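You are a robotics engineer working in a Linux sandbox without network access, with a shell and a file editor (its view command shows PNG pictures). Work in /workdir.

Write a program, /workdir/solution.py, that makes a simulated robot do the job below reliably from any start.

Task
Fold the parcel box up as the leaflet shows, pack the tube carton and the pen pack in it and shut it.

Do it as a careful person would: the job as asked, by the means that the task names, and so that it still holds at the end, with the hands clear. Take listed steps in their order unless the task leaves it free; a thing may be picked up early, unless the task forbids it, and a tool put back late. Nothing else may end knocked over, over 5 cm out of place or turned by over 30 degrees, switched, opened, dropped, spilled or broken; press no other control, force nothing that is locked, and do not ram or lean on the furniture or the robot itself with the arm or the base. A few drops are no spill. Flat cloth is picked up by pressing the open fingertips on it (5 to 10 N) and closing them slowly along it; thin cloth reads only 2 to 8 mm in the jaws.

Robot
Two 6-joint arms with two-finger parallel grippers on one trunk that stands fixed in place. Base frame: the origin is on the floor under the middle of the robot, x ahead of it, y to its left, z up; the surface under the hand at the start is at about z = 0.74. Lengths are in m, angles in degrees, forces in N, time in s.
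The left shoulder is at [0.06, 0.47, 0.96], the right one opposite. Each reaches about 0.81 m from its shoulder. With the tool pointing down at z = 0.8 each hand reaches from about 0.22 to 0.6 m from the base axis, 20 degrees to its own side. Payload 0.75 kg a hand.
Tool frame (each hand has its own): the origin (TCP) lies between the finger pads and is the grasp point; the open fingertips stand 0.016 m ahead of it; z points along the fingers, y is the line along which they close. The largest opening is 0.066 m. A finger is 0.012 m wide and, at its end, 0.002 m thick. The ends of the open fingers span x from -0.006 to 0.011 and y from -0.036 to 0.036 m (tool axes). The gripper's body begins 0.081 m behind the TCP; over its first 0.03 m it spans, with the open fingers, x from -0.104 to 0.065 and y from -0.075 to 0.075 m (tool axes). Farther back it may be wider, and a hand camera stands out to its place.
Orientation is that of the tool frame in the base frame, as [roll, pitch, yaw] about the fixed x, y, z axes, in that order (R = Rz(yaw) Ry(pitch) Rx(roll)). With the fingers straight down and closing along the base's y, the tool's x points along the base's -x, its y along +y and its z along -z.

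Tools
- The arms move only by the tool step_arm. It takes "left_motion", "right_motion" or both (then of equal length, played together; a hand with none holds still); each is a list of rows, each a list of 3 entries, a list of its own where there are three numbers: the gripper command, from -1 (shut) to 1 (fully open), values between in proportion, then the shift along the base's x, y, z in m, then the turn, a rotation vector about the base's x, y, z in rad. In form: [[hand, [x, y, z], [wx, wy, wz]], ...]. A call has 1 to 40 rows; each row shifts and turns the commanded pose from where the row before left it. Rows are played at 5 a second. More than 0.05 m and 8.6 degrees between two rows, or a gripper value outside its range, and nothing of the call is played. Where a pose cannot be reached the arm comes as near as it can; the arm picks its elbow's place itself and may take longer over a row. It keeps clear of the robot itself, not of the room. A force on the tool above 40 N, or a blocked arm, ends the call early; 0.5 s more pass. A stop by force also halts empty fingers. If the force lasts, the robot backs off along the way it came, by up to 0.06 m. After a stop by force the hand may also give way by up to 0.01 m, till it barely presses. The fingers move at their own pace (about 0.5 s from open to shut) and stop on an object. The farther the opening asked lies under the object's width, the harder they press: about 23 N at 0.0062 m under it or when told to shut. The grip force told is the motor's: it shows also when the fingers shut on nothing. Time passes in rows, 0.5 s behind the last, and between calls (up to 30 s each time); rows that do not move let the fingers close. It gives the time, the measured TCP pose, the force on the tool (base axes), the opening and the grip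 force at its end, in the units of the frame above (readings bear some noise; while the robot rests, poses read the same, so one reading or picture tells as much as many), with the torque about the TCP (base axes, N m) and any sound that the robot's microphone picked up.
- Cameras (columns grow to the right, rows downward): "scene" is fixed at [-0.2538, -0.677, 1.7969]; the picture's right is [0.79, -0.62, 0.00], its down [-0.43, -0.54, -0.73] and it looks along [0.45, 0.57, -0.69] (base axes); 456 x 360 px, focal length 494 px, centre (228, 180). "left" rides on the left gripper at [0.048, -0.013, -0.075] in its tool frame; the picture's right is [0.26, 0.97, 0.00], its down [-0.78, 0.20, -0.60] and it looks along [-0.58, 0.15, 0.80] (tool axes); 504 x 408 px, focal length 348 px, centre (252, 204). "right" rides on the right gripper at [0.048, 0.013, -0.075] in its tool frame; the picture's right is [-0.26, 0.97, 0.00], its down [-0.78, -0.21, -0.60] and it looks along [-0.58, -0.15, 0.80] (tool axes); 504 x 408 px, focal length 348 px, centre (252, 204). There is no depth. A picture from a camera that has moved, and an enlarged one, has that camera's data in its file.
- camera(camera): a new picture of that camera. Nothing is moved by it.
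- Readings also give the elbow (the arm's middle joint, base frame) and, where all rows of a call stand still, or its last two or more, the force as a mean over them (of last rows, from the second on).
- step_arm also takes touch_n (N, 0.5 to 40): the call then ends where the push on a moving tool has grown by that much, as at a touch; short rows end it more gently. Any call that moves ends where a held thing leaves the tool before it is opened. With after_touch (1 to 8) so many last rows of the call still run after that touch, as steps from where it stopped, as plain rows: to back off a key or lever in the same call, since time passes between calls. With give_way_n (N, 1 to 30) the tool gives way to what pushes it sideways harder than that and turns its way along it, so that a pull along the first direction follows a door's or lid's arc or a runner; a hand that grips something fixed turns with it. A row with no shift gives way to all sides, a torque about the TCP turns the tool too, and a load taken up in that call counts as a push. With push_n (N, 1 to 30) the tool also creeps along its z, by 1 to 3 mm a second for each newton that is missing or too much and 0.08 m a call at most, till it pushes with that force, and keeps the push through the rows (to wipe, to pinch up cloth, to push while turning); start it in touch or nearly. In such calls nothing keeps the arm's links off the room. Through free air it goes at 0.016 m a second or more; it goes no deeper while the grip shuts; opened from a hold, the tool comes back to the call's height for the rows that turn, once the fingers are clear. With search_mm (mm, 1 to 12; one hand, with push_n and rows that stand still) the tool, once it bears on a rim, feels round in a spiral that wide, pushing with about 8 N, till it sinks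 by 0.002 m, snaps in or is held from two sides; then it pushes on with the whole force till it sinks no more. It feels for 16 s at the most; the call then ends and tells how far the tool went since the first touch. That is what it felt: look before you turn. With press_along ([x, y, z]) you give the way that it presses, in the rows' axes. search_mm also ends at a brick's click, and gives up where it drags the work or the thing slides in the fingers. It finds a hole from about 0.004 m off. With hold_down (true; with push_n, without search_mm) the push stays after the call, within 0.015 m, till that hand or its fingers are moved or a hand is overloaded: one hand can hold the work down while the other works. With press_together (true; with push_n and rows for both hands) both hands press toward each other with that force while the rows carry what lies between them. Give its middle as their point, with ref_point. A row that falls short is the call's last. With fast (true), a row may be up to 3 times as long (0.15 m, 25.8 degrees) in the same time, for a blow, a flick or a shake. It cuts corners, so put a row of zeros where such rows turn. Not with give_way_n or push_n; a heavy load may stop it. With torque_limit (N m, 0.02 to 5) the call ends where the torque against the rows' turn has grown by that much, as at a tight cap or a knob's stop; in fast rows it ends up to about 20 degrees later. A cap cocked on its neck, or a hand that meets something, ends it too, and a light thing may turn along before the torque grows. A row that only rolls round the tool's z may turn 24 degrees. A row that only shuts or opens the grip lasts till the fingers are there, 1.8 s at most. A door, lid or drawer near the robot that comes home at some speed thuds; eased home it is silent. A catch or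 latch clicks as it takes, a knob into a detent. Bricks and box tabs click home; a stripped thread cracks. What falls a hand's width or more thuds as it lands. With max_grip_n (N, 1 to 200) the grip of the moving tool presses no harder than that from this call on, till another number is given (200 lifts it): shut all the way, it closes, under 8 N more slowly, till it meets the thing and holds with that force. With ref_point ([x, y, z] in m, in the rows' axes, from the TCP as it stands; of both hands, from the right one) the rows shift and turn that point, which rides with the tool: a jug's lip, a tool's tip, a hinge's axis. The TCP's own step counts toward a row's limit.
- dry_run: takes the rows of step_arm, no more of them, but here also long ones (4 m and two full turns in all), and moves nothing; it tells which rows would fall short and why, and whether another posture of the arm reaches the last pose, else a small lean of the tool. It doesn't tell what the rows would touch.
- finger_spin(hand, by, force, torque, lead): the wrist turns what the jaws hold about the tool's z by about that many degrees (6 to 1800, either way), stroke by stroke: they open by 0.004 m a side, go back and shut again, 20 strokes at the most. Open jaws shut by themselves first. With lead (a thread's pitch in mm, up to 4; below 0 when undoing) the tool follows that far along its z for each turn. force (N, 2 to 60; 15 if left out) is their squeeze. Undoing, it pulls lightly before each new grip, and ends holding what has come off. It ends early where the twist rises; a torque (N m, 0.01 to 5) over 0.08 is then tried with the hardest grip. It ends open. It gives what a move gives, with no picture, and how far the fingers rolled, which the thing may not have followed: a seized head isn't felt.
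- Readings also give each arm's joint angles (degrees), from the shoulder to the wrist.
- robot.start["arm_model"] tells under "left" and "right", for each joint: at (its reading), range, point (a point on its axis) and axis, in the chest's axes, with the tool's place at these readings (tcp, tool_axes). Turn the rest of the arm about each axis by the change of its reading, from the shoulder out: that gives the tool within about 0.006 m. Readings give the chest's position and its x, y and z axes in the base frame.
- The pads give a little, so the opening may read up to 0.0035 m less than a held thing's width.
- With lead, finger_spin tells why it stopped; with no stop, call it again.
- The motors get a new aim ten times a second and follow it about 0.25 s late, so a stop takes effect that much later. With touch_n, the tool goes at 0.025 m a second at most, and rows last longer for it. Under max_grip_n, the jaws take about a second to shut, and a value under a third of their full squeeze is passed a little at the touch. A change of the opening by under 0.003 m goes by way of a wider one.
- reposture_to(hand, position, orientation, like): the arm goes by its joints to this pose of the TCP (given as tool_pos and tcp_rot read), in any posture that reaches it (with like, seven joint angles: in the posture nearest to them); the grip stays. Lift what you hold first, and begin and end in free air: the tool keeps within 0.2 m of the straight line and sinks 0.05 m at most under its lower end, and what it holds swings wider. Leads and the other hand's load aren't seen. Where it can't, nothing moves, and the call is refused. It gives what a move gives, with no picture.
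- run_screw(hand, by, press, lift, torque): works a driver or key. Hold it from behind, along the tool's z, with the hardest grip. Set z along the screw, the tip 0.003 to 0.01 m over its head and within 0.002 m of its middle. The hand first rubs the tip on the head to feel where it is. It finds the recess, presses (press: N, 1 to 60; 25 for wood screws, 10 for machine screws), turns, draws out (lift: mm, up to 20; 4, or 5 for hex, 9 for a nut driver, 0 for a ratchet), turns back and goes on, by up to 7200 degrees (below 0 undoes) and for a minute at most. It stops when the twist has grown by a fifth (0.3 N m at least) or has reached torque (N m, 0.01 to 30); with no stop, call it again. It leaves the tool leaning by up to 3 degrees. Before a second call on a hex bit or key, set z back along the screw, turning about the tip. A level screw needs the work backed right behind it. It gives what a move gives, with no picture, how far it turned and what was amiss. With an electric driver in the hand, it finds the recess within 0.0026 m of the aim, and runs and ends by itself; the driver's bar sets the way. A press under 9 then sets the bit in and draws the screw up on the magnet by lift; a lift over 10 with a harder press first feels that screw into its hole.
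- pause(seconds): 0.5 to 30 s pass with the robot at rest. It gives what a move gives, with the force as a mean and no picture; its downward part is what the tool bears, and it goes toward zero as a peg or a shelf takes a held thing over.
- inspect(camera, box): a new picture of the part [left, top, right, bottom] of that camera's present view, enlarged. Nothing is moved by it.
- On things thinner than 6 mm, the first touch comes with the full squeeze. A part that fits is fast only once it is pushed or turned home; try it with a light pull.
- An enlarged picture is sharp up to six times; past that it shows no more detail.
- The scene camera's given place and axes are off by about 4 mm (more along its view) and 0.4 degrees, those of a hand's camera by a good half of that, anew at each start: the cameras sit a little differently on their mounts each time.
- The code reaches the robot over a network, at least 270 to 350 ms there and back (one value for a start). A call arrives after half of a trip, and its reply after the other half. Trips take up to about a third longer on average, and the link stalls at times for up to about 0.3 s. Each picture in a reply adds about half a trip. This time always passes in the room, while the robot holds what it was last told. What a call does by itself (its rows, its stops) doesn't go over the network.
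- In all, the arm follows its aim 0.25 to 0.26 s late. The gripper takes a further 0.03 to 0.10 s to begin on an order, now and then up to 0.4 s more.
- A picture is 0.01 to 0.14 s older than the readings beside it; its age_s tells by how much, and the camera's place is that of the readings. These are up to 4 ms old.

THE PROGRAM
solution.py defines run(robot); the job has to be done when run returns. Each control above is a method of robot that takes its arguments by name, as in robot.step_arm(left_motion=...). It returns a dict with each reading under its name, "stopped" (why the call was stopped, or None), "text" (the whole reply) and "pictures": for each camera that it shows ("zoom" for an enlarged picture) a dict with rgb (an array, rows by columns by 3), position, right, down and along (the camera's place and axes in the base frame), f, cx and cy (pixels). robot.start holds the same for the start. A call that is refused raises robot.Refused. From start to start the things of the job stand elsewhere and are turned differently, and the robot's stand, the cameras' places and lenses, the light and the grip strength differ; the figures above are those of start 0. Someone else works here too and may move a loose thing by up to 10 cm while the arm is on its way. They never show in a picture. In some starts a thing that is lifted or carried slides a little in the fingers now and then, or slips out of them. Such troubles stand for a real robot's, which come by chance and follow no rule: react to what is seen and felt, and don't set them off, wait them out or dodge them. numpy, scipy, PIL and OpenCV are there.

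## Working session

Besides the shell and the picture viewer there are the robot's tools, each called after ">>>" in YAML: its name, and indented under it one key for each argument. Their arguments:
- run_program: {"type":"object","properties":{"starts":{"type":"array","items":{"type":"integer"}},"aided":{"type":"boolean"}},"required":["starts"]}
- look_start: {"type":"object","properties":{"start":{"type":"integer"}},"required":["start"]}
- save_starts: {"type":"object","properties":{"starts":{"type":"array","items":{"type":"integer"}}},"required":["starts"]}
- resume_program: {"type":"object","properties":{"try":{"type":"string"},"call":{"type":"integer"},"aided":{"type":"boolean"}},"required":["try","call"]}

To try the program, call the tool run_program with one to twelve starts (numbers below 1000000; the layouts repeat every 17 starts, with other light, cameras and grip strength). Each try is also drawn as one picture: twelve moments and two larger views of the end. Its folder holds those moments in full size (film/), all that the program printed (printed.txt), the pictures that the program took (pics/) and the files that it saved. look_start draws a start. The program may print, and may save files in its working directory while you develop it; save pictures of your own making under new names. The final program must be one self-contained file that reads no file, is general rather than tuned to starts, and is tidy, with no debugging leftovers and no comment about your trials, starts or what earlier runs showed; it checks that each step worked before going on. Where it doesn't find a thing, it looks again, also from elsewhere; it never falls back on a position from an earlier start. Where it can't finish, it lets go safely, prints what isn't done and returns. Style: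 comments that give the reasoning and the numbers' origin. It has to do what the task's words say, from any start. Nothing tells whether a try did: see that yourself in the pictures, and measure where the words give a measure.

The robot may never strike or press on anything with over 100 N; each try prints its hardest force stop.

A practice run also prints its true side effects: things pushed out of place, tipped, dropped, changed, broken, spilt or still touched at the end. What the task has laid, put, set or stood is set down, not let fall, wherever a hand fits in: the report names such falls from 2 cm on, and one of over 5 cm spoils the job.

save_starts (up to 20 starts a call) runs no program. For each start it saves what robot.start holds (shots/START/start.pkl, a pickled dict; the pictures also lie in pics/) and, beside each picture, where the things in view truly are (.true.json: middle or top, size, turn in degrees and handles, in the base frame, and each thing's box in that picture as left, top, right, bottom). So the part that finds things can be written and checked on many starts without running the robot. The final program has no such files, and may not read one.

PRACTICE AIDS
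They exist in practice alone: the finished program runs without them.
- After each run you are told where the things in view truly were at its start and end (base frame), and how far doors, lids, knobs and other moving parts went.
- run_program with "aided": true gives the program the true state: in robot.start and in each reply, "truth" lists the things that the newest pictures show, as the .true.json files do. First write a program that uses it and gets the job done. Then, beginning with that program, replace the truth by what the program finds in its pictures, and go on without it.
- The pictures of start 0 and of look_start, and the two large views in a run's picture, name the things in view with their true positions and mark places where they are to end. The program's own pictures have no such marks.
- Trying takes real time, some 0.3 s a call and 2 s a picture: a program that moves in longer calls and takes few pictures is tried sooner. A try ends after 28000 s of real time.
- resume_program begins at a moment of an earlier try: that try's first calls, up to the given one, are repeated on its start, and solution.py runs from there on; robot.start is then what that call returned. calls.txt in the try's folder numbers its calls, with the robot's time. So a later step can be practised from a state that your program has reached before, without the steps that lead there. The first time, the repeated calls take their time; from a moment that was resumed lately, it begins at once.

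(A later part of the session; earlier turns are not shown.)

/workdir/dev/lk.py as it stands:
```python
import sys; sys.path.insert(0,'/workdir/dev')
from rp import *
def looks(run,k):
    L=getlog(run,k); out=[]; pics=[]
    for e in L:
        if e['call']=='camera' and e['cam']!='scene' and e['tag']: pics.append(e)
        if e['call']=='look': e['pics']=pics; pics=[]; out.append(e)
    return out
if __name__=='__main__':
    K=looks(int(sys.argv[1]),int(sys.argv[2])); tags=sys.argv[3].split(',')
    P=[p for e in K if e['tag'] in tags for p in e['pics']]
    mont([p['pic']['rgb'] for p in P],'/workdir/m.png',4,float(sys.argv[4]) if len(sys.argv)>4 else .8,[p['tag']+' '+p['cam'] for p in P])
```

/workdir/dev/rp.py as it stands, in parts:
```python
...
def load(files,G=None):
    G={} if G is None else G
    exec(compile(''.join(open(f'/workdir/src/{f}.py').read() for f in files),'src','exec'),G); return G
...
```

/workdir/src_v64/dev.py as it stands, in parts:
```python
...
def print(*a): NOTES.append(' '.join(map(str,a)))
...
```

```bash
cd /workdir; cat src/sight.py src/calib.py
```

```text
# ---------------------------------------------------------------------------
# Seeing
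# ---------------------------------------------------------------------------

CARD_TINT = 0.22    # (red - blue) / (red + blue) of the card; the table has 0
CARD_HUE = 0.6      # (green - blue) / (red - blue) of the card; yellow has 0.8, red 0


def sample(image, pixels):
    """The image's values at the pixels; nan outside it."""
    pixels = np.asarray(pixels, np.float32)
    values = cv2.remap(image, pixels.reshape(-1, pixels.shape[-2], 2), None, cv2.INTER_LINEAR, borderValue=math.nan)
    return values.reshape(pixels.shape[:-1] + image.shape[2:])


def camera_axes(picture):
    return Rotation.from_matrix(np.stack([picture[k] for k in ("right", "down", "along")], 1)).as_matrix()


def table_grey(views):
    """The table's colour in a camera's pictures: the commonest tint there that is nearly grey."""
    spots = grid(np.arange(0.3, 0.55, 0.005), np.arange(-0.5, 0.5, 0.005), [TABLE])
    rgb = np.vstack([sample(view.rgb * view.arm.grey * view.open[..., None], view.project(spots)) for view in views])
    rgb = rgb[rgb.min(1) > 0]
    tint = np.log(rgb[:, 0] / rgb[:, 2])
    counts, bounds = np.histogram(tint, 25, (-0.25, 0.25))
    grey = np.median(rgb[np.abs(tint - bounds[counts.argmax()] - 0.01) < 0.03], 0)
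    return grey / grey.mean()


def grid(xs, ys, zs):
    return np.stack(np.meshgrid(xs, ys, zs), -1).reshape(-1, 3)


class View:
    """A picture of a hand camera: where it was taken, what is card in it and what the hands hide."""

    def __init__(self, arm, picture, edge):
        self.arm, self.q, self.picture = arm, arm.q.copy(), picture
        self.read_p, self.read_R = np.array(picture["position"]), camera_axes(picture)
        self.f, self.centre = picture["f"], np.array([picture["cx"], picture["cy"]]) - 0.5
        self.develop(edge)

    def develop(self, edge):
        rgb = cv2.GaussianBlur((self.picture["rgb"] / self.arm.grey).astype(np.float32), (0, 0), 0.7)
        # The exposure changes; table and card are about equally light and fill most of a picture.
        self.rgb = rgb / np.float32(np.percentile(rgb.mean(2), 75))
        red, green, blue = cv2.split(self.rgb)
        self.light = (red + green + blue) / 3
        self.tint = (red - blue) / np.maximum(red + blue, 1.1) / CARD_TINT
        # The hands are black: under half as light as the table, and not tinted like shaded card.
        dark = ((self.light < 0.5) & (self.tint < 0.35)).astype(np.uint8)
        hidden = cv2.dilate(cv2.morphologyEx(dark, cv2.MORPH_OPEN, np.ones((7, 7), np.uint8)), np.ones((7, 7), np.uint8))
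        self.open = np.where(hidden, np.nan, 1).astype(np.float32)
        card = (np.abs(self.tint - 1.3) < 0.9) & (np.abs(green - blue - CARD_HUE * (red - blue)) < 0.17 * (red - blue))
        self.vote = np.where(hidden, 0, 2 * card - 1).astype(np.float32)    # card 1, hidden 0, anything else -1
        self.tint *= self.open
        # Cut edges are dark and standing panels shaded: that shows them against the card behind them.
        contrast = cv2.morphologyEx(self.light, cv2.MORPH_GRADIENT, np.ones((5, 5), np.uint8))
        self.contrast = np.clip(contrast / 0.3, 0, 1) * self.open
        # The floor may have the card's colour: beyond the table's edge, that counts for nothing.
        p, R = self.pose()
        rows, columns = np.indices(card.shape)
        rays = np.dstack([(np.dstack([columns, rows]) - self.centre) / self.f, np.ones(card.shape)]) @ R.T
        self.vote[card & ((edge - p[0]) * -rays[..., 2] > (p[2] - TABLE) * rays[..., 0])] = 0

    def pose(self, errors=None):
        """The camera's true position and axes, given the arm's six joint offsets and six mounting errors."""
        errors = np.r_[self.arm.offsets, self.arm.mount] if errors is None else errors
        p0, R0 = forward(self.arm.name, self.q)
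        p1, R1 = forward(self.arm.name, self.q + errors[:6])
        R = R1 @ R0.T @ self.read_R
        return p1 + R1 @ R0.T @ (self.read_p - p0) + R @ errors[6:9], R @ turn(errors[9:])

    def project(self, points, pose=None):
        p, R = pose or self.pose()
        ahead = (points - p) @ R
        return self.centre + self.f * ahead[..., :2] / np.maximum(ahead[..., 2:], 0.005)

    def outline(self, faces, pose):
        """Which pixels a body made of these polygons covers."""
        mask = np.zeros(self.light.shape, np.uint8)
        for face in faces:
            cv2.fillPoly(mask, [np.clip(self.project(face, pose) * 8, -4e4, 4e4).round().astype(np.int32)], 1, shift=3)
        return mask.astype(np.float32)


class Slab:
    """A flat prism: a panel of the box, or a pack. Lengths in mm."""

    def __init__(self, outline, heights, spacing=5.0):
        self.corners = np.array([np.c_[outline, np.zeros(len(outline)) + z] for z in heights])
        sides = np.roll(self.corners, -1, 1) - self.corners
        lengths = np.linalg.norm(sides[0], axis=1)
        # Samples along the edges of both faces, each a pair of points 1 mm apart.
        self.edges = np.stack([self.corners[:, i, None] + sides[:, i, None] * ((k + 0.5) / count + np.c_[[0, 1]] / length)
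                               for i, length in enumerate(lengths)
                               for count in [int(length / spacing + 0.2)] for k in range(count)], 1)
        self.cut = np.zeros(self.edges.shape[1], bool)

    def depth_of(self, points):
        """How far points lie inside the outline."""
        outline = self.corners[0, :, :2].astype(np.float32)
        return np.array([cv2.pointPolygonTest(outline, (float(u), float(v)), True) for u, v in points[:, :2]])


SLABS = {name: Slab(panel[3], (0, CARD)) for name, panel in PANELS.items()}
for _slab in SLABS.values():
    _slab.cut = np.all([other.depth_of(_slab.edges[0, :, 0]) < -0.3 for other in SLABS.values() if other is not _slab], 0)


class Body:
    """Slabs placed in the base frame, given as (slab, R, t): a slab's point X is at R X + t."""

    def __init__(self, parts):
        self.parts = parts
        # Indexed by the face (lower or upper), the sample, and its two points.
        self.edges = np.concatenate([slab.edges @ R.T + t for slab, R, t in parts], 1)
        self.cut = np.concatenate([slab.cut for slab, _, _ in parts])

    @classmethod
    def of(cls, box, panels=PANELS):
        origin, axes = box.at(0, 0, 0), box.axes / 1000
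        return cls([(SLABS[name], axes @ R, origin + axes @ t) for name in panels for R, t in [box.frame(name)]])

    def faces(self):
        for slab, R, t in self.parts:
            low, high = slab.corners @ R.T + t
            yield from [low, high] + [np.array([low[i - 1], low[i], high[i], high[i - 1]]) for i in range(len(low))]


def find_edges(view, pose, body, feature, reach):
    """Match the samples on a body's outline to where `feature` falls from 1 to 0 in the picture.

    Gives the samples' indices, their outward normals in the picture and where
    along these the edge lies (nan where none was found), in pixels.
    """
    pixels = view.project(body.edges, pose)
    at, way = pixels[:, :, 0], pixels[:, :, 1] - pixels[:, :, 0]
    normal = way[..., ::-1] * [1, -1] / (np.linalg.norm(way, axis=-1, keepdims=True) + 1e-9)
    mask = view.outline(body.faces(), pose)
    left, right = sample(mask, at + 1.5 * normal), sample(mask, at - 1.5 * normal)
    normal *= np.sign(right - left)[..., None]
    clear = np.isfinite(sample(feature, at + 3 * normal) + sample(feature, at - 3 * normal))
    outer = (np.abs(left - right) > 0.9) & clear & (sample(mask, at + 5 * normal) == 0)
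    index = np.flatnonzero(outer.any(0))
    face = outer[:, index].argmax(0)
    normal = normal[face, index]
    # Where a dark cut edge is in sight, the card's colour ends halfway across it.
    lower, upper = body.edges[:, index, 0]
    which = np.array([face, np.where(body.cut[index], ((pose[0] - upper) * (upper - lower)).sum(1) > 0, face)]), index
    if not len(index):
        return which, normal, np.zeros(0)
    at = at[which].mean(0)
    steps = np.arange(-reach - 2, reach + 2.1, 0.5)
    line = at[:, None] + normal[:, None] * steps[:, None]
    values = np.clip(sample(feature, line), -0.2, 1.2)
    fall = np.nan_to_num(values[:, :-6] - values[:, 6:])
    best = (np.minimum(fall, 0.6) + 0.2 * fall) * np.exp(-0.7 * (steps[3:-3] / reach) ** 2)
    rows, best = np.arange(len(index))[:, None], best.argmax(1)[:, None]
    near = np.clip(best + np.arange(-4, 5), 0, fall.shape[1] - 1)
    weights = np.maximum(fall[rows, near], 0) ** 3 + 1e-9
    found = (weights * steps[3:-3][near]).sum(1) / weights.sum(1)
    return which, normal, np.where(fall[rows, best][:, 0] > 0.35, (at * normal).sum(1) + found, np.nan)


class Fit:
    """Moves a model till its outline lies on the edges in the pictures.

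    `model(x)` gives a Body and the camera pose for each view; x starts at zero
    and is held there by its standard deviations `spread`.
    """

    def __init__(self, views, features, model, spread, reaches=(24, 24, 16, 10, 6, 4, 3)):
        self.x, prior = np.zeros(len(spread)), np.diag(1 / np.square(spread))
        for reach in reaches:
            body, poses = model(self.x)
            matches = [find_edges(view, pose, body, feature, reach) for view, pose, feature in zip(views, poses, features)]

            def misses(x):
                body, poses = model(x)
                points = body.edges[:, :, 0]
                return np.concatenate([(view.project(points[which].mean(0), pose) * normal).sum(1) - found
                                       for view, pose, (which, normal, found) in zip(views, poses, matches)])

            miss, start = misses(self.x), self.x
            slope = np.stack([misses(self.x + step) - miss for step in np.diag(spread) * 1e-3], 1) / spread * 1e3
            slope, first, scale = slope[~np.isnan(miss)], miss[~np.isnan(miss)], max(reach / 4, 0.8)
            for _ in range(8):
                left = first + slope @ (self.x - start)
                # Neighbouring samples err alike, so each counts as a ninth.
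                weight = 1 / (1 + (left / scale) ** 2) ** 2 / (3 * scale) ** 2
                self.information = slope.T @ (slope * weight[:, None])
                self.x = self.x - np.linalg.solve(self.information + prior, slope.T @ (weight * left) + prior @ self.x)
        self.doubt = np.sqrt(np.diag(np.linalg.inv(self.information + prior)))
        self.matched = int((np.abs(left) < 1.5).sum())
        self.share = self.matched / max(len(miss), 1)


def search(views, box, places):
    """Of the given (x, y, heading), those where the box covers card and has bare table round it, best first."""
    body, origin, axes = Body.of(box), box.at(0, 0, 0), box.axes
    spots = grid(np.arange(-120, 121, 24), np.arange(-300, 181, 24), [CARD / 2])
    inside = (np.vstack([spots[slab.depth_of(spots) > 0] @ R.T + t for slab, R, t in body.parts]) - origin) @ axes
    shadow = np.zeros((200, 200), np.uint8)       # the footprint, at 5 mm a pixel
    for face in body.faces():
        cv2.fillPoly(shadow, [(((face - origin) @ axes)[:, :2] * 200 + 100).astype(np.int32)], 1)
    rim = max(cv2.findContours(cv2.dilate(shadow, np.ones((7, 7), np.uint8)), cv2.RETR_EXTERNAL, cv2.CHAIN_APPROX_NONE)[0], key=len)[::4, 0]
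    points = np.vstack([inside, np.c_[(rim - 100) / 200, np.zeros(len(rim))]]).astype(np.float32)
    weights = np.r_[np.full(len(inside), 1 / len(inside)), np.full(len(rim), -1 / len(rim))]
    maps = [cv2.blur(view.vote, (9, 9)) for view in views]
    scores = np.zeros(len(places))
    for heading in np.unique(places[:, 2]):
        rows = places[:, 2] == heading
        there = (points @ Box(0, 0, heading).axes.T)[None] + np.c_[places[rows, :2], np.full(rows.sum(), TABLE)][:, None]
        for view, image in zip(views, maps):
            scores[rows] += np.nan_to_num(sample(image, view.project(there))) @ weights
    return places[np.argsort(-scores)]


def from_above(view, xs, ys, height):
    """The picture laid on a level plane `height` above the table: rows along x, columns along y."""
    spots = np.stack(np.meshgrid(xs, ys, [TABLE + height], indexing="ij"), -1)[:, :, 0]
    pixels = view.project(spots)
    return sample(view.rgb, pixels), sample(view.open, pixels)


def lines_across(views, xs, ys):
    """For each x, how strongly the colour changes there all along y: high at the table's edge."""
    changes = []
    for view in views:
        rgb = from_above(view, xs, ys, 0)[0]
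        changes.append(np.abs(np.roll(rgb, 2, 0) - np.roll(rgb, -2, 0)).sum(2))
    changes = np.hstack(changes)
    changes[[0, 1, -2, -1]] = np.nan
    return np.array([np.median(row[np.isfinite(row)]) if np.isfinite(row).sum() > 40 else 0 for row in changes])


class Pack:
    """A thing to be packed: its size in mm, its print, and where it was seen last.

    The print is a list of rectangles (x0, x1, y0, y1) with their colour relative to the table's.
    """

    def __init__(self, name, size, colour, patches):
        self.name, self.size = name, np.array(size) / 1000
        self.patches = [((-size[0] / 2, size[0] / 2, -size[1] / 2, size[1] / 2), colour)] + patches
        self.centre, self.yaw = None, None

    def painted(self, yaw, step):
        """The pack from above on bare table, at `step` metres a pixel."""
        half = round((np.linalg.norm(self.size[:2]) / 2 + 0.004) / step)
        across = np.arange(-half, half + 1) * step * 1000
        x = across[:, None] * math.cos(yaw) + across * math.sin(yaw)
        y = across * math.cos(yaw) - across[:, None] * math.sin(yaw)
        image = np.full(x.shape + (3,), 0.9, np.float32)
        for (x0, x1, y0, y1), colour in self.patches:
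            depth = np.minimum(np.minimum(x - x0, x1 - x), np.minimum(y - y0, y1 - y))
            image += np.clip(depth / max(step * 1000, 1.5) + 0.5, 0, 1)[..., None] * (colour - image)
        return image

    def match(self, views, centre, reach, yaws, step, floor):
        """The best match of the print within `reach` (x, y) of `centre`: its score up to 1, place and yaw."""
        rim = len(self.painted(0, step)) // 2
        xs, ys = (middle + step * np.arange(-n - rim, n + rim + 1) for middle, n in zip(centre, (np.array(reach) / step).astype(int)))
        layers = [from_above(view, xs, ys, floor + self.size[2]) for view in views]
        seen = sum(np.nan_to_num(clear) for _, clear in layers)
        image = (sum(np.nan_to_num(rgb * clear[..., None]) for rgb, clear in layers) + 0.009) / (seen[..., None] + 0.01)
        # Shadows and glare change the lightness, so the hues count twice as much.
        weigh = np.float32(np.eye(3) - 1 / 6)
        best = (-1, centre, 0)
        for yaw in yaws:
            scores = cv2.matchTemplate(image @ weigh, self.painted(yaw, step) @ weigh, cv2.TM_CCOEFF_NORMED)
            i, j = np.unravel_index(scores.argmax(), scores.shape)
            best = max(best, (scores[i, j], np.array([xs[i + rim], ys[j + rim]]), yaw), key=lambda each: each[0])
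        return best

    def find(self, views, centre, reach, floor=0.0):
        """Look for the pack in the pictures, and note where it lies if it is there."""
        _, centre, yaw = self.match(views, centre, reach, np.radians(np.arange(0, 360, 8)), 0.003, floor)
        self.score, centre, yaw = self.match(views, centre, (0.008, 0.008), yaw + np.radians(np.arange(-8, 9)), 0.0008, floor)
        if self.score > 0.5:
            self.centre, self.yaw = centre, yaw
        return self.score > 0.5


def packs():
    """The tube carton and the pen pack, with their prints as the cameras show them."""
    yellow, red, blue = (1.3, 1.2, 0.2), (1.2, 0.3, 0.28), (0.3, 0.38, 1.05)
    return [Pack("tube carton", (85, 55, 19), (1.3, 1.3, 1.3),
                 [((-35.5, -13.5, -22, -8), yellow), ((-11, 11, -22, -8), red), ((13.5, 35.5, -22, -8), blue)]),
            Pack("pen pack", (142, 40, 18), red,
                 [((17, 64, 6.5, 13), (0.3, 0.25, 0.25)), ((17, 64, -3.2, 3.2), yellow), ((17, 64, -13, -6.5), (0.55, 0.6, 1.2))])]

# The last 22 mm of a finger as the hand cameras show it: its outline in the tool's x and -z,
# and how far its inner and its outer face lie from the pad's plane there, in mm.
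FINGER = Slab([(-1.55, -16), (8.15, -16), (14.15, 14), (-12.1, 14)], ([0, 0, 3, 3], [2.45, 2.45, 15.9, 15.9]), 0.7)
FINGER.edges = FINGER.edges[:, FINGER.edges[0, :, 0, 1] < 6]
FINGER.cut = FINGER.cut[:FINGER.edges.shape[1]]
OPEN_FINGERS = Body([(FINGER, np.array([[1, 0, 0], [0, 0, s], [0, -1, 0]]) / 1000, np.array([0, s * WIDEST / 2, 0])) for s in (1, -1)])
OFFSET_SPREAD = np.radians([0.8, 0.5, 0.5, 1.5, 1.5, 3])     # how far the joints read wrong
SURE = 0.85         # the share of a model's outline that lies on edges when the model is right


class Eyes:
    """The hand cameras, and how the arms that carry them read wrong."""

    def __init__(self, rig):
        self.rig, self.sightings, self.mounts = rig, [], {}
        self.edge = 0.0     # x of the table's near edge

    def views(self, *arms):
        return [View(arm, self.rig.picture(arm.name), self.edge) for arm in arms or self.rig.arms.values()]

    def vantage(self, arm, aim, lean, camera, distance):
        """A waypoint from which the camera has `aim` in the free upper part of its picture.

        `lean` (degrees) and `camera` are given ahead and toward the arm's own side.
        """
        own = np.array([1, np.sign(SHOULDER[arm.name][1]), 1])
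        R = tool_axes(-own * np.r_[np.tan(np.radians(lean)), 1], own * np.r_[camera, 0])
        ray = R @ arm.camera_R @ unit([0, -0.33, 1])
        return Way(arm.reachable(aim - ray * distance + R @ ([0, 0, TIP] - arm.camera_p), R), R, WIDEST)

    def check_mount(self, arm, views):
        """How the camera sits on its mount, from where the open fingers are in its pictures."""
        views = [view for view in views if view.arm is arm]
        spread = np.array([0.0015, 0.0015, 0.0027] + [0.0026] * 3)

        def model(x):
            return OPEN_FINGERS, [(arm.camera_p + arm.camera_R @ x[:3], arm.camera_R @ turn(x[3:]))] * len(views)

        fit = Fit(views, [(0.9 - view.light) / 0.55 for view in views], model, spread, (20, 20, 14, 10, 5, 3))
        # The finger's shape is good to 0.3 mm, however many pictures show it.
        doubt = np.linalg.inv(fit.information + np.diag(spread ** -2)) + np.diag([0.0003 ** 2] * 3 + [0] * 3)
        self.mounts[arm] = fit.x, np.linalg.cholesky(np.linalg.inv(doubt)).T
        arm.mount = fit.x

    def sight(self, view, box, spread):
        """Where a camera stood relative to the flat blank, from the blank's outline in its picture."""
        (p, R), body = view.pose(), Body.of(box)
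        fit = Fit([view], [view.tint], lambda x: (body, [(p + x[:3], turn(x[3:]) @ R)]),
                  np.repeat(spread, 3), (30, 30, 20, 20, 12, 8, 5, 3, 3))
        # The play in the joints leaves about 0.4 mm and 0.1 degrees that no offset explains.
        doubt = np.linalg.inv(fit.information + np.eye(6)) + np.diag(np.repeat([0.0004, 0.002], 3) ** 2)
        fit.view, fit.box, fit.pose = view, box.copy(), (p + fit.x[:3], turn(fit.x[3:]) @ R)
        fit.weight = np.linalg.cholesky(np.linalg.inv(doubt)).T
        return fit

    def calibrate(self, box):
        """Solve for the arms' errors and the blank's place that explain all sightings best."""
        arms = list(self.rig.arms.values())

        def misses(x):
            out = [(x[24:] - box.place) / 0.1]
            for arm, errors in zip(arms, x[:24].reshape(2, 12)):
                mount, weight = self.mounts[arm]
                out += [errors[:6] / OFFSET_SPREAD, weight @ (errors[6:] - mount)]
            for fit in self.sightings:
                p, R = fit.view.pose(x[12 * arms.index(fit.view.arm):][:12])
                back = rot_z(fit.box.place[2] - x[26])
                p = back @ (p - np.r_[x[24:26], 0]) + np.r_[fit.box.place[:2], 0]
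                out.append(fit.weight @ np.r_[p - fit.pose[0], turn_vector(back @ R @ fit.pose[1].T)])
            return np.concatenate(out)

        start = np.concatenate([np.r_[arm.offsets, arm.mount] for arm in arms] + [box.place])
        result = least_squares(misses, start, loss="soft_l1", f_scale=2, x_scale=0.01)
        for arm, errors in zip(arms, result.x[:24].reshape(2, 12)):
            arm.correct(errors[:6], errors[6:])
        box.place = result.x[24:]
        return np.linalg.norm(result.fun[27:].reshape(-1, 6), axis=1)

    def find_blank(self, views):
        """The flat blank, from survey pictures. Its two ends are much alike, so both ways round are tried."""
        places = search(views, Box(0, 0, 1), grid(np.arange(0.2, 0.6, 0.02), np.arange(-0.36, 0.37, 0.02), np.radians(np.arange(-175, 180, 10))))
        tries = []
        for place in places[0], places[np.cos(places[:, 2] - places[0, 2]) < 0][0]:
            steps = np.linspace(-0.03, 0.03, 9)
            box = Box(*search(views, Box(*place), place + grid(steps, steps, 8 * steps))[0])
            fits = [fit for fit in (self.sight(view, box, (0.02, 0.06)) for view in views) if fit.matched > 40 and fit.share > 0.7]
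            tries.append((sum(fit.matched for fit in fits), box, fits))
        _, box, self.sightings = max(tries, key=lambda each: each[0])
        return box

    def survey(self, x, y, *arms):
        """Pictures from high up of the table round (x, y) on the left and (x, -y) on the right."""
        arms = arms or self.rig.arms.values()
        self.rig.travel({arm: self.vantage(arm, np.array([x, math.copysign(y, SHOULDER[arm.name][1]), TABLE]), (15, 0), (-1, 0), 0.42)
                         for arm in arms}, 0.2, within=1)
        return self.views(*arms)

    def find_edge(self, views):
        """The table's near edge: the farthest line that runs all across the pictures."""
        xs = np.arange(0.12, 0.36, 0.0025)
        strength = lines_across(views, xs, np.arange(-0.45, 0.45, 0.005))
        self.edge = xs[strength > 0.3].max(initial=0.17) - 0.005

    def overview(self):
        """Find the flat blank from high up. Gives it and the pictures."""
        views = []
        for x, ys in (0.3, (0.4, 0.16)), (0.4, (0.3, 0.14)):
            for y in ys:
                views += self.survey(x, y)
            for arm in self.rig.arms.values():
                arm.grey = table_grey([view for view in views if view.arm is arm])
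            for view in views:
                view.develop(self.edge)
            self.find_edge(views)
            for view in views:
                view.develop(self.edge)
            box = self.find_blank(views)
            if self.sightings:
                return box, views
        raise Trouble("the flat blank is not in sight")

    def start_up(self):
        """Find the blank and calibrate both arms on it. Gives the blank and the survey's pictures."""
        arms = self.rig.arms.values()
        for _ in range(3):
            box, views = self.overview()
            for arm in arms:
                self.check_mount(arm, views)
            misses = self.calibrate(box)
            # Leans and rolls like those of the work, so that each joint's offset shows.
            for lean, camera, distance, reach in (((20, 10), (-1, 0), 0.24, 190), ((0, 0), (0, 1), 0.2, 160), ((-20, 0), (0, 1), 0.2, 160),
                                                  ((0, 45), (0, 1), 0.33, 160), ((20, 30), (1, 1), 0.33, 160),
                                                  ((0, 45), (0, -1), 0.26, 160), ((0, 45), (-1, 0), 0.22, 200)):
                plans = {}
                for arm in arms:
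                    aim = box.at(0, np.sign(SHOULDER[arm.name][1]) * box.flip * reach - 65, 0)
                    way = self.vantage(arm, aim, lean, camera, distance)
                    way.point[0] = np.clip(way.point[0], 0.27, 0.47)    # between the robot's platform and the leaflet
                    if inverse(arm.name, way.point - TIP * way.R[:, 2], way.R) is not None:
                        plans[arm] = way
                if plans:
                    self.rig.travel(plans, 0.1, within=1)
                    fits = [self.sight(view, box, (0.008, 0.025)) for view in self.views(*plans)]
                    self.sightings += [fit for fit in fits if fit.matched > 25 and fit.share > 0.7]
                    misses = self.calibrate(box)
            print("calibration", len(misses), np.round(misses, 1), [np.degrees(arm.offsets).round(1) for arm in arms])  # dev
            # Sightings that are missing or disagree mean that the blank was moved meanwhile.
            if len(misses) >= 13 and misses.max() < 4:
                return box, views
            for arm in arms:
                arm.correct(np.zeros(6), arm.mount)
        raise Trouble("the arms could not be calibrated on the blank")

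    def fit_box(self, views, box, chains):
        """Fit the box's place and its angles to the pictures.

        `chains` are the panels, each group hinged one to the next, that have just been
        folded. A fold that failed is too far off for its edges to be matched, so these
        are first tried at all angles for where they cover the most card.
        """
        poses, tints = [view.pose() for view in views], [view.tint for view in views]

        def refine(box, spreads):
            def moved(x):
                other = box.copy()
                other.place = box.place + x[:3]
                other.angle.update({name: box.angle[name] + change for name, change in zip(spreads, x[3:])})
                return other

            fit = Fit(views, tints, lambda x: (Body.of(moved(x)), poses), np.r_[0.008, 0.008, 0.04, list(spreads.values())])
            fit.box, fit.doubts = moved(fit.x), dict(zip(spreads, fit.doubt[3:]))
            return fit

        def choose(chain, tried, weight):
            """Take the angles at which the box covers the most card and the panels' cut edges show most."""
            def score(angles):
                box.angle.update(zip(chain, angles))
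                faces, edges = list(Body.of(box).faces()), Body.of(box, chain)
                edges = edges.edges[:, edges.cut, 0].mean(0)
                return sum((view.outline(faces, pose) * view.vote).sum()
                           + weight * np.nansum(sample(view.contrast, view.project(edges, pose)))
                           for view, pose in zip(views, poses))

            meant = tuple(box.angle[name] for name in chain)
            box.angle.update(zip(chain, max([meant, *tried], key=lambda angles: score(angles) + 150 * (angles == meant))))

        box = refine(box, {}).box
        spreads = {name: 3 for name, angle in box.angle.items() if abs(angle) > 1}
        for chain in chains:
            # A chain is tried in steps too coarse for the cut edges to tell.
            angles, weight = (np.arange(-20, 111, 4), 30) if len(chain) == 1 else (np.linspace(0, 90, 16 // 2 ** (len(chain) - 1)), 0)
            choose(chain, itertools.product(angles, repeat=len(chain)), weight)
            spreads.update(dict.fromkeys(chain, 8))
        return refine(box, spreads)

    def locate(self, views, box, chains, reach=0.13):
        """The best fit of the box to the pictures: where it was, or else anywhere within `reach` and 40 degrees."""
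        fit = self.fit_box(views, box, chains)
        if fit.share < SURE:
            moved, steps = box.copy(), np.arange(-reach, reach + 0.001, 0.01)
            moved.place = search(views, box, box.place + grid(steps, steps, np.radians(np.arange(-40, 41, 5))))[0]
            fit = max(fit, self.fit_box(views, moved, chains), key=lambda fit: fit.matched)
        return fit
```

```bash
cd /workdir; cat src/job.py src/dev.py src/x1.py; cat dev/t.py dev/off.py; cat dev/l2.py
```

```text
# ---------------------------------------------------------------------------
# The job
# ---------------------------------------------------------------------------

GRASP = 0.005       # height of the fingertips above a pack's underside
ASIDE = 0.385       # the blank and the low leaning hands need the table up to this |y|


class Job(Folder):
    def __init__(self, rig):
        super().__init__(rig, None)
        self.eyes, self.packs = Eyes(rig), packs()

    def look(self, tag, *arms, **doubts):
        raise NotImplementedError

    def seek(self, pack):
        """Look for a pack that is not where it was."""
        for x, y in (0.3, 0.4), (0.3, 0.16), (0.42, 0.45), (0.42, 0.25):
            if pack.find(self.eyes.survey(x, y), (0.42, 0), (0.24, 0.62)):
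                return
        raise Trouble(f"the {pack.name} is not in sight")

    def pick(self, pack):
        """Grip a pack across its width, after a last look at it from close by. Gives the arm."""
        rig = self.rig
        for _ in range(5):
            arm = rig.arms["left" if pack.centre[1] > 0 else "right"]

            def over(height, back=0.0):
                along = np.array([math.cos(pack.yaw), math.sin(pack.yaw), 0])
                along *= np.sign(along[:2] @ (SHOULDER[arm.name][:2] - pack.centre))
                return Way(np.r_[pack.centre, TABLE + height] + back * along, tool_axes(-UP, along), WIDEST)

            rig.travel({arm: over(0.085, 0.03)}, 0.1, within=0.004)
            expected, yaw = pack.centre, pack.yaw
            if not pack.find(self.eyes.views(arm), expected, (0.04, 0.04)):
                self.seek(pack)
                continue
            print("pick", pack.name, round(pack.score, 2), (pack.centre - expected) * 1e3)
            if np.linalg.norm(pack.centre - expected) > 0.02 or math.cos(pack.yaw - yaw) < cos(15):
                continue
            rig.travel({arm: over(0.032)}, 0.032)
            rig.move({arm: [over(GRASP), Way(opening=0, rows=1), Way(rows=4)]}, 0.007)
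            if abs(arm.width - pack.size[1]) < 0.005:
                return arm
            rig.move({arm: [Way(opening=WIDEST, rows=1), Way(rows=3), over(0.05)]}, 0.01)
        raise Trouble(f"the {pack.name} could not be gripped")

    def carry(self, arm, pack, point, R, height, spare):
        """Set the held pack down at `point`, opening the jaws by `spare`. False if it slipped out."""
        rig = self.rig
        rig.travel({arm: Way(np.r_[point[:2], TABLE + min(height, 0.062)], R)}, height, within=0.002)
        held = arm.width > pack.size[1] - 0.006
        print("carry", pack.name, arm.width, rig.reply["text"][-100:])
        if held:
            rig.move({arm: [Way(point + GRASP * UP), Way(rows=1), Way(opening=min(pack.size[1] + spare, WIDEST), rows=1), Way(rows=3)]}, 0.007)
            pack.centre, pack.yaw = point[:2], math.atan2(R[1, 0], R[0, 0])
        rig.move({arm: Way(np.r_[point[:2], TABLE + 0.075])}, 0.012)
        return held

    def set_aside(self, pack):
        """Lay a pack out of the way of the folding, if it is not."""
        for _ in range(4):
            half = pack.size[:2] @ np.abs([math.sin(pack.yaw), math.cos(pack.yaw)]) / 2
            if abs(pack.centre[1]) - half > ASIDE - 0.005:
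                return
            arm = self.pick(pack)
            place = np.array([0.39, math.copysign(ASIDE + pack.size[1] / 2 + 0.005, pack.centre[1]), TABLE])
            if not self.carry(arm, pack, place, DOWN, 0.02, 0.02):
                self.seek(pack)
        raise Trouble(f"the {pack.name} could not be laid aside")

    def pack(self, pack):
        """Lay a pack across the box: at the back if the lid's hand brings it, else at the front."""
        box = self.box
        for _ in range(4):
            arm = self.pick(pack)
            half, from_front = 500 * pack.size[1], arm is self.hand(1)
            place = box.at(0, 46.5 - half if from_front else half - 61, CARD)
            height = 0.07 if from_front else 0.195
            placed = self.carry(arm, pack, place, box.hand(0, 0, (-1, 0)), height, 0.005)
            self.rig.travel({arm: Way(PARK[arm.name], DOWN)}, 0.2, within=1)
            if placed:
                return
            self.seek(pack)
        raise Trouble(f"the {pack.name} could not be packed")

    def bring(self, x, y):
        """Drag the open blank till it lies square to the robot at (x, y), y mirrored if need be."""
        goal = np.array([x, y * self.box.flip, math.pi / 2 * self.box.flip])
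        for _ in range(3):
            if (np.abs(self.box.place - goal) < [0.012, 0.02, 0.08]).all():
                return
            self.drag(*goal)
            self.look("dragged")

    def prepare(self):
        self.box, views = self.eyes.start_up()
        xs = np.arange(0.12, 0.36, 0.0025)
        self.edge = xs[lines_across(views, xs, np.arange(-0.45, 0.45, 0.005)).argmax()]
        print("edge", self.edge, self.box.place)
        for pack in self.packs:
            if not pack.find(views, (0.42, 0), (0.24, 0.62)):
                self.seek(pack)

    def steps(self):
        yield self.prepare
        yield lambda: (self.park(*self.rig.arms.values()), [self.set_aside(pack) for pack in self.packs])
        yield lambda: self.look("flat")
        yield lambda: self.bring(max(0.405, self.edge + 0.13), 0.04)
        yield lambda: (self.fold_side(-1), self.look("near side"))
        yield lambda: self.bring(max(0.36, self.edge + 0.07), 0.035)
        yield lambda: (self.fold_side(1), self.look("far side"))
        yield lambda: (self.fold_ears(1), self.look("front ears"))
        yield lambda: (self.fold_ears(-1), self.look("back ears"))
        yield lambda: (self.bend_front(), self.look("propped", self.hand(-1)))
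        yield lambda: (self.curl_front(), self.hold(self.hand(-1), 0, -15), self.look("hook", self.hand(1)))
        yield lambda: (self.lift_hook(), self.lock_front(), self.look("locked"))
        flip = self.box.flip
        yield lambda: (self.slide(0.40, 0.16 * flip, math.pi / 2 * flip), self.bend_back(), self.look("back bent"))
        yield lambda: (self.fold_tuck("near wing", -1), self.look("near wing"))
        yield lambda: (self.fold_tuck("far wing", 1), self.look("far wing"))
        yield lambda: (self.fold_tuck("flap", 0), self.look("flap"))
        yield lambda: (self.slide(0.39, 0.04 * flip, math.pi / 2 * flip), self.let_go(), self.look("slid"))
        yield lambda: (self.raise_back(), self.look("back up"))
        yield lambda: [self.pack(pack) for pack in sorted(self.packs, key=lambda pack: pack.centre[1] * flip)]
        yield lambda: self.look("packed")
        yield lambda: (self.shut(), self.look("shut"))

    def let_go(self):
        self.rig.move({self.hand(1): [Way(opening=0.04, rows=1), Way(rows=2), Way(self.box.at(0, 78, 75))]}, 0.012)
import pickle,builtins,traceback
NOTES=[]
def print(*a): NOTES.append(' '.join(map(str,a)))
np.set_printoptions(precision=1,suppress=True,linewidth=200)
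HIDE=set(); LOG=[]; KNOWN={}
SH_={'near side':'NS','far side':'FS','near front ear':'NFE','far front ear':'FFE','near back ear':'NBE','far back ear':'FBE','front':'FW','top':'WT','inner':'IW','back':'BW','lid':'LID','near wing':'NW','far wing':'FaW','flap':'FL'}
def truth_box(reply,box=None):
    T={t['name']:t for t in reply.get('truth') or []}
    if 'parcel box' in T:
        t=T['parcel box']; place=[*t['centre'][:2],math.radians(t['yaw']-90)]
        if box is None: box=Box(*place)
        box.place=np.array(place)
    far,near=('left','right') if box.flip>0 else ('right','left')
    M={'front wall':'front','wall top':'top','inner wall':'inner','back wall':'back','lid':'lid','lid flap':'flap'}
    for a,b in((far,'far'),(near,'near')): M.update({a+' side':b+' side',a+' front ear':b+' front ear',a+' back ear':b+' back ear',a+' lid wing':b+' wing'})
    for k,n in M.items():
        if 'parcel box '+k in T: box.angle[n]=T['parcel box '+k]['now']
    return box
def state(box): return ' '.join(f"{SH_[n]}={a:.0f}" for n,a in box.angle.items() if not abs(a)<=1.5 and SH_[n] not in HIDE)+f" @{box.place[0]:.3f},{box.place[1]:.3f},{math.degrees(box.place[2]):.0f}"
class Spy:
    def __init__(s,robot): s.robot=robot; s.start=robot.start; s.Refused=robot.Refused; s.last=robot.start; s.n=0; s.tag=''; s.rig=None
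    def __getattr__(s,k):
        f=getattr(s.robot,k)
        def g(**kw):
            r=f(**kw); s.n+=1
            if 'time' in r and 'left_tool_pos' in r: s.last=r
            e=dict(call=k,n=s.n,tag=s.tag,read={a:b for a,b in s.last.items() if a not in('pictures','truth')},truth=r.get('truth'),text=r['text'][:600])
            if getattr(s,'rig',None): e['cmd']={a.name:(a.sent_p.copy(),a.sent_R.copy(),a.drag.copy(),a.push.copy()) for a in s.rig.arms.values()}
            if k in('camera','inspect'): e.update(cam=kw['camera'],pic=list(r['pictures'].values())[0])
            if 'click' in r['text'] or 'thud' in r['text'] or 'crack' in r['text']:
                i=max(r['text'].find(w) for w in('click','thud','crack')); print('SOUND',s.n,r['text'][max(0,i-40):i+40].replace('\n',' '))
            if r.get('stopped'): print('STOPPED',s.n,r['stopped'][:90])
            for t in r.get('truth') or []: KNOWN[t['name']]=t
            LOG.append(e); return r
        return g
def save(): pickle.dump(LOG,open('log.pkl','wb')); open('notes.txt','w').write('\n'.join(NOTES)+'\n')
def snap(job,tag='',w=130):
    p=job.rig.robot.start['pictures'].get('scene') if job.rig.robot.start.get('pictures') else None
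    if p is None or p['f']>900: p=getattr(job,'scene0',None) or job.rig.picture('scene')
    job.scene0=p
    d=job.box.at(0,-30,40)-np.array(p['position']); z=d@p['along']; u=p['cx']+p['f']*(d@p['right'])/z; v=p['cy']+p['f']*(d@p['down'])/z
    job.rig.robot.tag=tag; job.rig.picture('scene',[u-w/2,v-w*.395,u+w/2,v+w*.395])
def tell(job,tag,*arms):
    if getattr(job,'quiet',0): return
    b=job.box.copy(); b.angle={n:(np.nan if a>1.5 else 0) for n,a in b.angle.items()}; b=truth_box(job.rig.reply,b)
    print(job.rig.robot.n,tag,state(b),*[f"{a.name[0]} {b.local(a.tip())} F{a.force@b.axes} w{a.width*1e3:.1f}" for a in arms])

class DevJob(Job):
    shift=None
    def tell(s,tag,*a): tell(s,tag,*a)
    def snap(s,tag): pass
    def stations(s,arms,k):
        b=s.box; plans={}
        for a in arms:
            end=1 if a is s.hand(1) else -1
            if k==0: w=s.eyes.vantage(a,b.at(0,(50 if end>0 else -130),20),(0,15),(0,1),.35)
            else: w=s.eyes.vantage(a,b.at(-10,(60 if end>0 else -170),20),(0,25),(-1,0),.35)
            plans[a]=w
        return plans
    def look(s,tag,*arms):
        rig=s.rig; V=[]; rig.robot.tag=tag; arms=arms or list(rig.arms.values())
        for k in (0,1) if len(arms)==2 and tag not in('dragged','flat') else (0,):
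            rig.travel(s.stations(arms,k),.2 if s.box.angle["back"]>20 else .11,within=1)
            V+=s.eyes.views(*rig.arms.values())
        rig.picture('scene'); rig.pause(.5); rig.robot.tag=''
        t=truth_box({'truth':list(KNOWN.values())},s.box.copy())
        if s.shift is None: s.shift=s.box.place-t.place; s.shift[2]=0
        t.place=t.place+s.shift; t.place[2]=(t.place[2]+np.pi)%(2*np.pi)-np.pi
        LOG.append(dict(call='look',tag=tag,truth=None,guess=(s.box.place.copy(),dict(s.box.angle)),true=(t.place.copy(),dict(t.angle)),cal={n:(a.offsets,a.mount,a.grey) for n,a in rig.arms.items()}))
        f=s.eyes.fit_box(V,t,{n:2 for n,a in t.angle.items() if abs(a)>1},(.001,.001,.006))
        print(f"== {rig.robot.n} t={rig.reply['time']:.0f} {tag}",state(t),'drift',(t.place-s.box.place)*[1e3,1e3,57.3],'fit',f.x[:3]*[1e3,1e3,57.3],f.matched,round(f.share,2))
        s.box.place=f.box.place; s.box.angle.update(t.angle)
def run(robot):
    spy=Spy(robot); rig=Rig(spy); spy.rig=rig; J=DevJob(rig)
    try:
        for step in J.steps(): step()
    except Exception: print(traceback.format_exc())
    finally: save(); builtins.print(NOTES[-1][-200:])
import sys; sys.path.insert(0,'/workdir/dev')
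from off import *
import pickle
G=load(['core','box','sight','calib','fold','job','dev','x1']); G['print']=lambda *a:None
st=pickle.load(open('/workdir/shots/1/start.pkl','rb'))
Job=G['DevJob']; G['Mk']=lambda rig,box:Job(rig)
for x,y,h,edge in eval(sys.argv[1]):
    holder={}
    def Mk(rig,box): j=Job(rig); j.box=box; return j
    G['Mk']=Mk; J=make(G,x,y,np.float64(h),cls='Mk'); rig=J.rig; J.edge=edge; show=J.tell; J.tell=lambda *a:None
    for n,a in rig.arms.items():
        r=G['Arm'](n,st); a.camera_p,a.camera_R=r.camera_p,r.camera_R
    rig.reply={'text':'click'}; J.eyes.views=lambda *a:None
    def look(tag,*arms):
        show(tag+'<')
        for k in (0,1) if not arms else (0,): rig.travel(J.stations(arms or list(rig.arms.values()),k),.2 if J.box.angle["back"]>20 else .11)
        if len(sys.argv)>2: show('   look')
    J.look=look
    for p,c,yw in zip(J.packs,((.35,.33),(.44,-.35)),(-1.1,.8)):
        p.centre=np.array(c); p.yaw=yw; p.score=1; p.find=lambda *a:True
    def pick(pack,old=J.pick):
        mv=rig.move
        def m(plans,*a):
            mv(plans,*a)
            for arm in plans:
                if arm.opening==0: arm.width=pack.size[1]
        rig.move=m; return old(pack)
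    J.pick=pick
    print(x,y,h,edge)
    for step in list(J.steps())[1:]:
        try: step()
        except G['Trouble'] as e: print('TROUBLE',e)
"""offline reach / clearance check: python3 dev/off.py x y headingdeg 'code using J' files..."""
import sys,numpy as np
from scipy.spatial import cKDTree
def load(files):
    G={}; exec(''.join(open(f'/workdir/src/{f}.py').read() for f in files),G); return G
def boxpts(x0,x1,y0,y1,b0,b1,d=7):
    g=lambda a,b:np.linspace(a,b,max(2,int((b-a)/d)+1))
    P=np.stack(np.meshgrid(g(x0,x1),g(y0,y1),g(b0,b1),indexing='ij'),-1).reshape(-1,3)
    return P[(P==[x0,y0,b0]).any(1)|(P==[x1,y1,b1]).any(1)]
FIN=np.array([(x*min(5+b*.305,27),y,b) for b in np.arange(0,93,4.) for x in(-1,-.5,0,.5,1) for y in(max(0,(b-8)*.11),min(2+b*.445,26))])
def body(name):
    c=-13 if name=='left' else 13
    return np.vstack([boxpts(-37,20,-77,77,92,120),boxpts(43,66,c-20,c+20,87,110),boxpts(-110,-60,-22,22,115,160),boxpts(-60,43,-22,22,120,150),boxpts(-30,30,-30,30,150,230)])
BODY={n:body(n) for n in('left','right')}
def cloud(arm):
    w=max(arm.opening,0)*500; F=np.vstack([FIN+[0,w,0],(FIN+[0,w,0])*[1,-1,1]]); P=np.vstack([F,BODY[arm.name]])
    return arm.aim_p+((P*[1,1,-1]+[0,0,16])/1e3)@arm.aim_R.T,P[:,2]
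def make(G,x,y,h,angles=None,verbose=True,cls='Folder'):
    import cv2
    from scipy.spatial.transform import Rotation
    start={}
    for n in('left','right'):
        p=G['PARK'][n];R=G['DOWN'];q=G['inverse'](n,p,R); q=q*[-1,1,1,-1,1,-1] if n=='left' else q
        start.update({n+'_tool_pos':p,n+'_tcp_rot':Rotation.from_matrix(R).as_euler('xyz',degrees=True),n+'_joint angles':np.degrees(np.insert(q,2,0)),n+'_ft_force':[0,0,0],n+'_grip_width':.066})
    class Rb: pass
    rb=Rb();rb.start=start; rig=G['Rig'](rb); box=G['Box'](x,y,np.radians(h)); box.angle.update(angles or {})
    J=G[cls](rig,box); S=dict(gap=999,low=999,t=0,pan={},reach=0,qm=999); J.S=S
    def panels():
        out={}
        for n,(_,_,_,o) in G['PANELS'].items():
            R,t=box.frame(n); out[n]=(R,t,np.array(o,np.float32))
        return out
    def move(plans,step=0.03,**kw):
        tr={}
        for arm,ways in plans.items():
            tr[arm]=[]; old=arm.row
            def row(p,R,o,f,arm=arm,old=old): r=old(p,R,o,f); tr[arm].append((p,R,o)); return r
            arm.row=row
            try: arm.rows([ways] if isinstance(ways,G['Way']) else ways,step)
            finally: del arm.row
        n=max(map(len,tr.values())); S['t']+=n*.2+.85*((n+39)//40)
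        if verbose:
          PN=panels()
          for i in range(n):
            for arm in tr:
                arm.aim_p,arm.aim_R,arm.opening=tr[arm][min(i,len(tr[arm])-1)]
                q=G['inverse'](arm.name,arm.aim_p,arm.aim_R); S['qm']=min(S['qm'],np.degrees(np.minimum(q-G['JOINT_RANGE'][:,0],G['JOINT_RANGE'][:,1]-q).min()))
                S['q4']=min(S.get('q4',999),np.degrees(q[4]))
                S['reach']=max(S['reach'],np.linalg.norm(arm.aim_p-arm.aim_R[:,2]*G['WRIST_TO_TCP']-G['SHOULDER'][arm.name]))
            C=[cloud(a) for a in rig.arms.values()]
            S['gap']=min(S['gap'],cKDTree(C[0][0]).query(C[1][0])[0].min()*1e3)
            for (P,b),nm in zip(C,'LR'):
                S['low']=min(S['low'],(P[b>60,2].min()-.74)*1e3)
                L=box.local(P); S['plat']=min(S.get('plat',999),np.hypot(np.maximum(P[:,0]-.18,0),np.maximum(P[:,2]-.83,0)).min()*1e3)
                for k,(R,t,o) in PN.items():
                    if abs(R[2,2]-1)<1e-6 and abs(t[2])<1e-6: continue
                    X=(L-t)@R; lo,hi=o.min(0),o.max(0)
                    d=np.linalg.norm(np.c_[np.maximum(0,np.maximum(lo-X[:,:2],X[:,:2]-hi)),np.maximum(0,abs(X[:,2]-1.3)-1.3)],axis=1)
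                    j=d.argmin()
                    if d[j]<6 and d[j]<=S['pan'].get(nm+' '+k,(99,))[0]: S['pan'][nm+' '+k]=(round(d[j]),int(b[j]))
        for arm in tr: arm.p,arm.R,arm.width=arm.aim_p,arm.aim_R,max(arm.opening,0.002)
    rig.move=move; rig.settle=rig.insist=lambda *a,**k:None; rig.pause=lambda t:S.update(t=S['t']+t)
    def tell(tag,*a):
        if verbose and not tag.startswith('lift'):
            print(f"{tag:16s} t={S['t']:.0f} gap={S['gap']:.0f} low={S['low']:.0f} reach={S['reach']:.3f} qm={S['qm']:.0f} q4={S.pop('q4',999):.0f} plat={S.pop('plat',999):.0f}",S['pan']); S.update(gap=999,low=999,pan={},reach=0,qm=999)
    J.tell=tell; J.look=lambda *a,**k:None; J.snap=lambda *a,**k:None
    return J
from l1 import *
EDGE={1:.2575,10:.17,13:.2575,16:.205}
P={'near side':[('near side','near front ear'),('near front ear',),('near back ear',)],'far side':[('far side','far front ear'),('far front ear',),('far back ear',)],'front ears':[('near front ear',),('far front ear',)],'back ears':[('near back ear',),('far back ear',)],'hook':[('top',)],'locked':[('front','top','inner')],'back bent':[('back',)],'near wing':[('near wing',)],'far wing':[('far wing',)],'flap':[('flap',)],'back up':[('back','lid')],'shut':[('back','lid'),('flap',)]}
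M={'near side':{'near side':87,'near front ear':-5},'far side':{'far side':87,'far front ear':-5},'near wing':{'near wing':98},'far wing':{'far wing':98},'shut':dict(back=88,lid=93,flap=85)}
mode=sys.argv[2] if len(sys.argv)>2 else 'ok'
rng=np.random.default_rng(0)
for k in eval(sys.argv[1]):
    rig=mkrig(G,k); rig.edge=EDGE[k]; print('start',k); E=G['Eyes'](rig)
    for e in looks(64,k):
        if e['tag'] in('propped','flat','dragged','slid','packed'): continue
        t=bx(e['true']); g=bx(e['guess']); ch=P.get(e['tag'],[]); ps=sum(ch,()); out=[]
        g.angle.update(M.get(e['tag'],{}))
        if mode=='bad':
            for p in ps: g.angle[p]=max(t.angle[p]-50,0) if t.angle[p]>20 else 40
        if mode=='moved': a=rng.uniform(0,7); g.place=g.place+[.09*np.cos(a),.09*np.sin(a),rng.uniform(-.4,.4)]
        for idx in (0,1),None:
            t0=time.time(); f=E.locate(views(rig,e,idx),g,ch)
            worst=max((abs(f.box.angle[p]-t.angle[p]),p) for p in t.angle if p not in ps)
            out.append(f"{[round(f.box.angle[p]) for p in ps]} ±{np.array([f.doubts[p] for p in ps])} {f.share:.2f}")
        print(f"{e['tag']:11s}",[round(t.angle[p]) for p in ps],' | '.join(out))
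```

```bash
cd /workdir; grep -n "def fold_ears" -A32 src_v64/fold.py; cat dev/l1.py | head -40; python3 - <<'E'
import json,glob
for k in range(17):
    T={}
    for f in glob.glob(f'/workdir/shots/{k}/pics/*.true.json'):
        d=json.load(open(f)); d=d if isinstance(d,list) else d.get('things',d)
        for t in d: T[t['name']]=t
    print(k,[(n[:14],[round(x,2) for x in (t.get('centre') or t.get('top') or [])[:2]],round(t.get('yaw',0))) for n,t in T.items() if not n.startswith('parcel box ')])
E
```

```text
155:    def fold_ears(self, end):
156-        """Grip each ear at the front (1) or the back (-1), turn it in past square and let it spring back."""
157-        box, rig = self.box, self.rig
158-        arm, holder = self.hand(end), self.hand(-end)
159-        hold, radius = (0, -50 * end), 39 if end > 0 else 34
160-        for s in (-1, 1):
161-            name = f"{SIDE_NAME[s]} {'front' if end > 0 else 'back'} ear"
162-            box.angle[SIDE_NAME[s] + " side"] = 86
163-
164-            def at(angle, opening=None, force=0.0):
165-                R = box.hand(0, 6 * end, (-sin(angle), s * end * cos(angle)))
166-                return Way(box.arc(name, angle, radius, 113 * s, -CARD / 2), R, opening, force * box.normal(name, angle))
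167-
168-            plans = {arm: at(-10, 0.05)}
169-            if s < 0:
170-                plans[holder] = Way(box.at(*hold, 16), box.hand(0, -40 * end, (-1, 0)), 0)
171-            rig.travel(plans, 0.07, within=0.002)
172-            if s < 0:
173-                self.press(holder, *hold)
174-            rig.move({arm: [Way(opening=0, rows=1), Way(rows=2)]
175-                           + [at(angle, force=2) for angle in np.linspace(0, 143, 12)] + [Way(rows=2)]}, 0.008)
176-            rig.pause(3)
177-            self.tell(name, arm)
178-            box.angle[name] = 85
179-            rig.move({arm: [at(angle) for angle in np.linspace(130, 85, 4)]
180-                           + [Way(opening=0.03, rows=1), Way(rows=2), Way(at(85).point + 0.045 * UP)]}, 0.014)
181-            self.tell(name, arm)
182-        self.release(holder)
183-
184-    def bend_front(self):
185-        """Lift the blank by its near wall, lay a finger under the front wall and give that a bend."""
186-        box, rig = self.box, self.rig
187-        arm, holder = self.hand(1), self.hand(-1)
from lk import *
G=load(['core','box','sight','calib']); np.set_printoptions(precision=1,suppress=True,linewidth=200)
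def views(rig,e,idx=None):
    for n,a in rig.arms.items(): a.offsets,a.mount,a.grey=e['cal'][n]
    return [view_of(G,rig,p) for i,p in enumerate(e['pics']) if idx is None or i in idx]
def bx(t): b=G['Box'](*t[0]); b.angle.update(t[1]); return b
if __name__=='__main__':
    ims=[]
    for k,tag in((1,'back ears'),(10,'locked'),(13,'shut'),(16,'packed')):
        rig=mkrig(G,k); e=[e for e in looks(64,k) if e['tag']==tag][0]
        for v in views(rig,e,(0,1)):
            ims+=[overlay(G,v,G['Body'].of(bx(e['true']))),np.repeat(((v.vote+1)*127).astype(np.uint8)[...,None],3,2)]
    mont(ims,'/workdir/m.png',4,.8)
0 [('parcel box', [0.35, 0.22], -174), ('tube carton', [0.38, 0.5], 63), ('pen pack', [0.4, -0.31], -64)]
1 [('parcel box', [0.42, 0.03], 172), ('tube carton', [0.35, 0.32], -64), ('pen pack', [0.44, -0.36], 44)]
2 [('parcel box', [0.45, 0.06], 171), ('tube carton', [0.33, 0.38], -169), ('pen pack', [0.37, -0.33], 126)]
3 [('parcel box', [0.36, 0.23], 174), ('tube carton', [0.4, 0.49], 114), ('pen pack', [0.37, -0.18], 34)]
4 [('parcel box', [0.37, 0.1], 147), ('tube carton', [0.34, 0.45], -32), ('pen pack', [0.41, -0.34], -98)]
5 [('parcel box', [0.44, 0.09], 158), ('tube carton', [0.49, 0.34], -1), ('pen pack', [0.48, -0.41], -101)]
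6 [('parcel box', [0.43, 0.04], 158), ('tube carton', [0.37, 0.39], 37), ('pen pack', [0.47, -0.34], -60)]
7 [('parcel box', [0.33, 0.05], -158), ('tube carton', [0.34, 0.37], -16), ('pen pack', [0.42, -0.4], 73)]
8 [('parcel box', [0.44, 0.2], 162), ('tube carton', [0.5, 0.48], 7), ('pen pack', [0.39, -0.21], 81)]
9 [('parcel box', [0.45, 0.13], 170), ('tube carton', [0.54, 0.4], -158), ('pen pack', [0.54, -0.26], -7)]
10 [('parcel box', [0.29, 0.13], 178), ('pen pack', [0.38, -0.25], 85), ('yellow paintin', [0.64, 0.48], 0), ('washing basket', [0.65, 0.47], -90)]
11 [('parcel box', [0.36, 0.14], 148), ('tube carton', [0.39, 0.4], -131), ('pen pack', [0.39, -0.27], -24)]
12 [('parcel box', [0.4, 0.11], 148), ('tube carton', [0.51, 0.4], -112), ('pen pack', [0.34, -0.33], -57)]
13 [('parcel box', [0.41, 0.09], 170), ('tube carton', [0.45, 0.34], -149), ('pen pack', [0.49, -0.32], -141)]
14 [('parcel box', [0.45, 0.07], 173), ('tube carton', [0.45, 0.38], -24), ('pen pack', [0.36, -0.33], 150)]
15 [('parcel box', [0.41, -0.08], 30), ('tube carton', [0.33, 0.35], -30), ('pen pack', [0.34, -0.34], -99)]
16 [('parcel box', [0.44, -0.09], -6), ('tube carton', [0.35, 0.36], -139), ('pen pack', [0.42, -0.43], -175)]
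```

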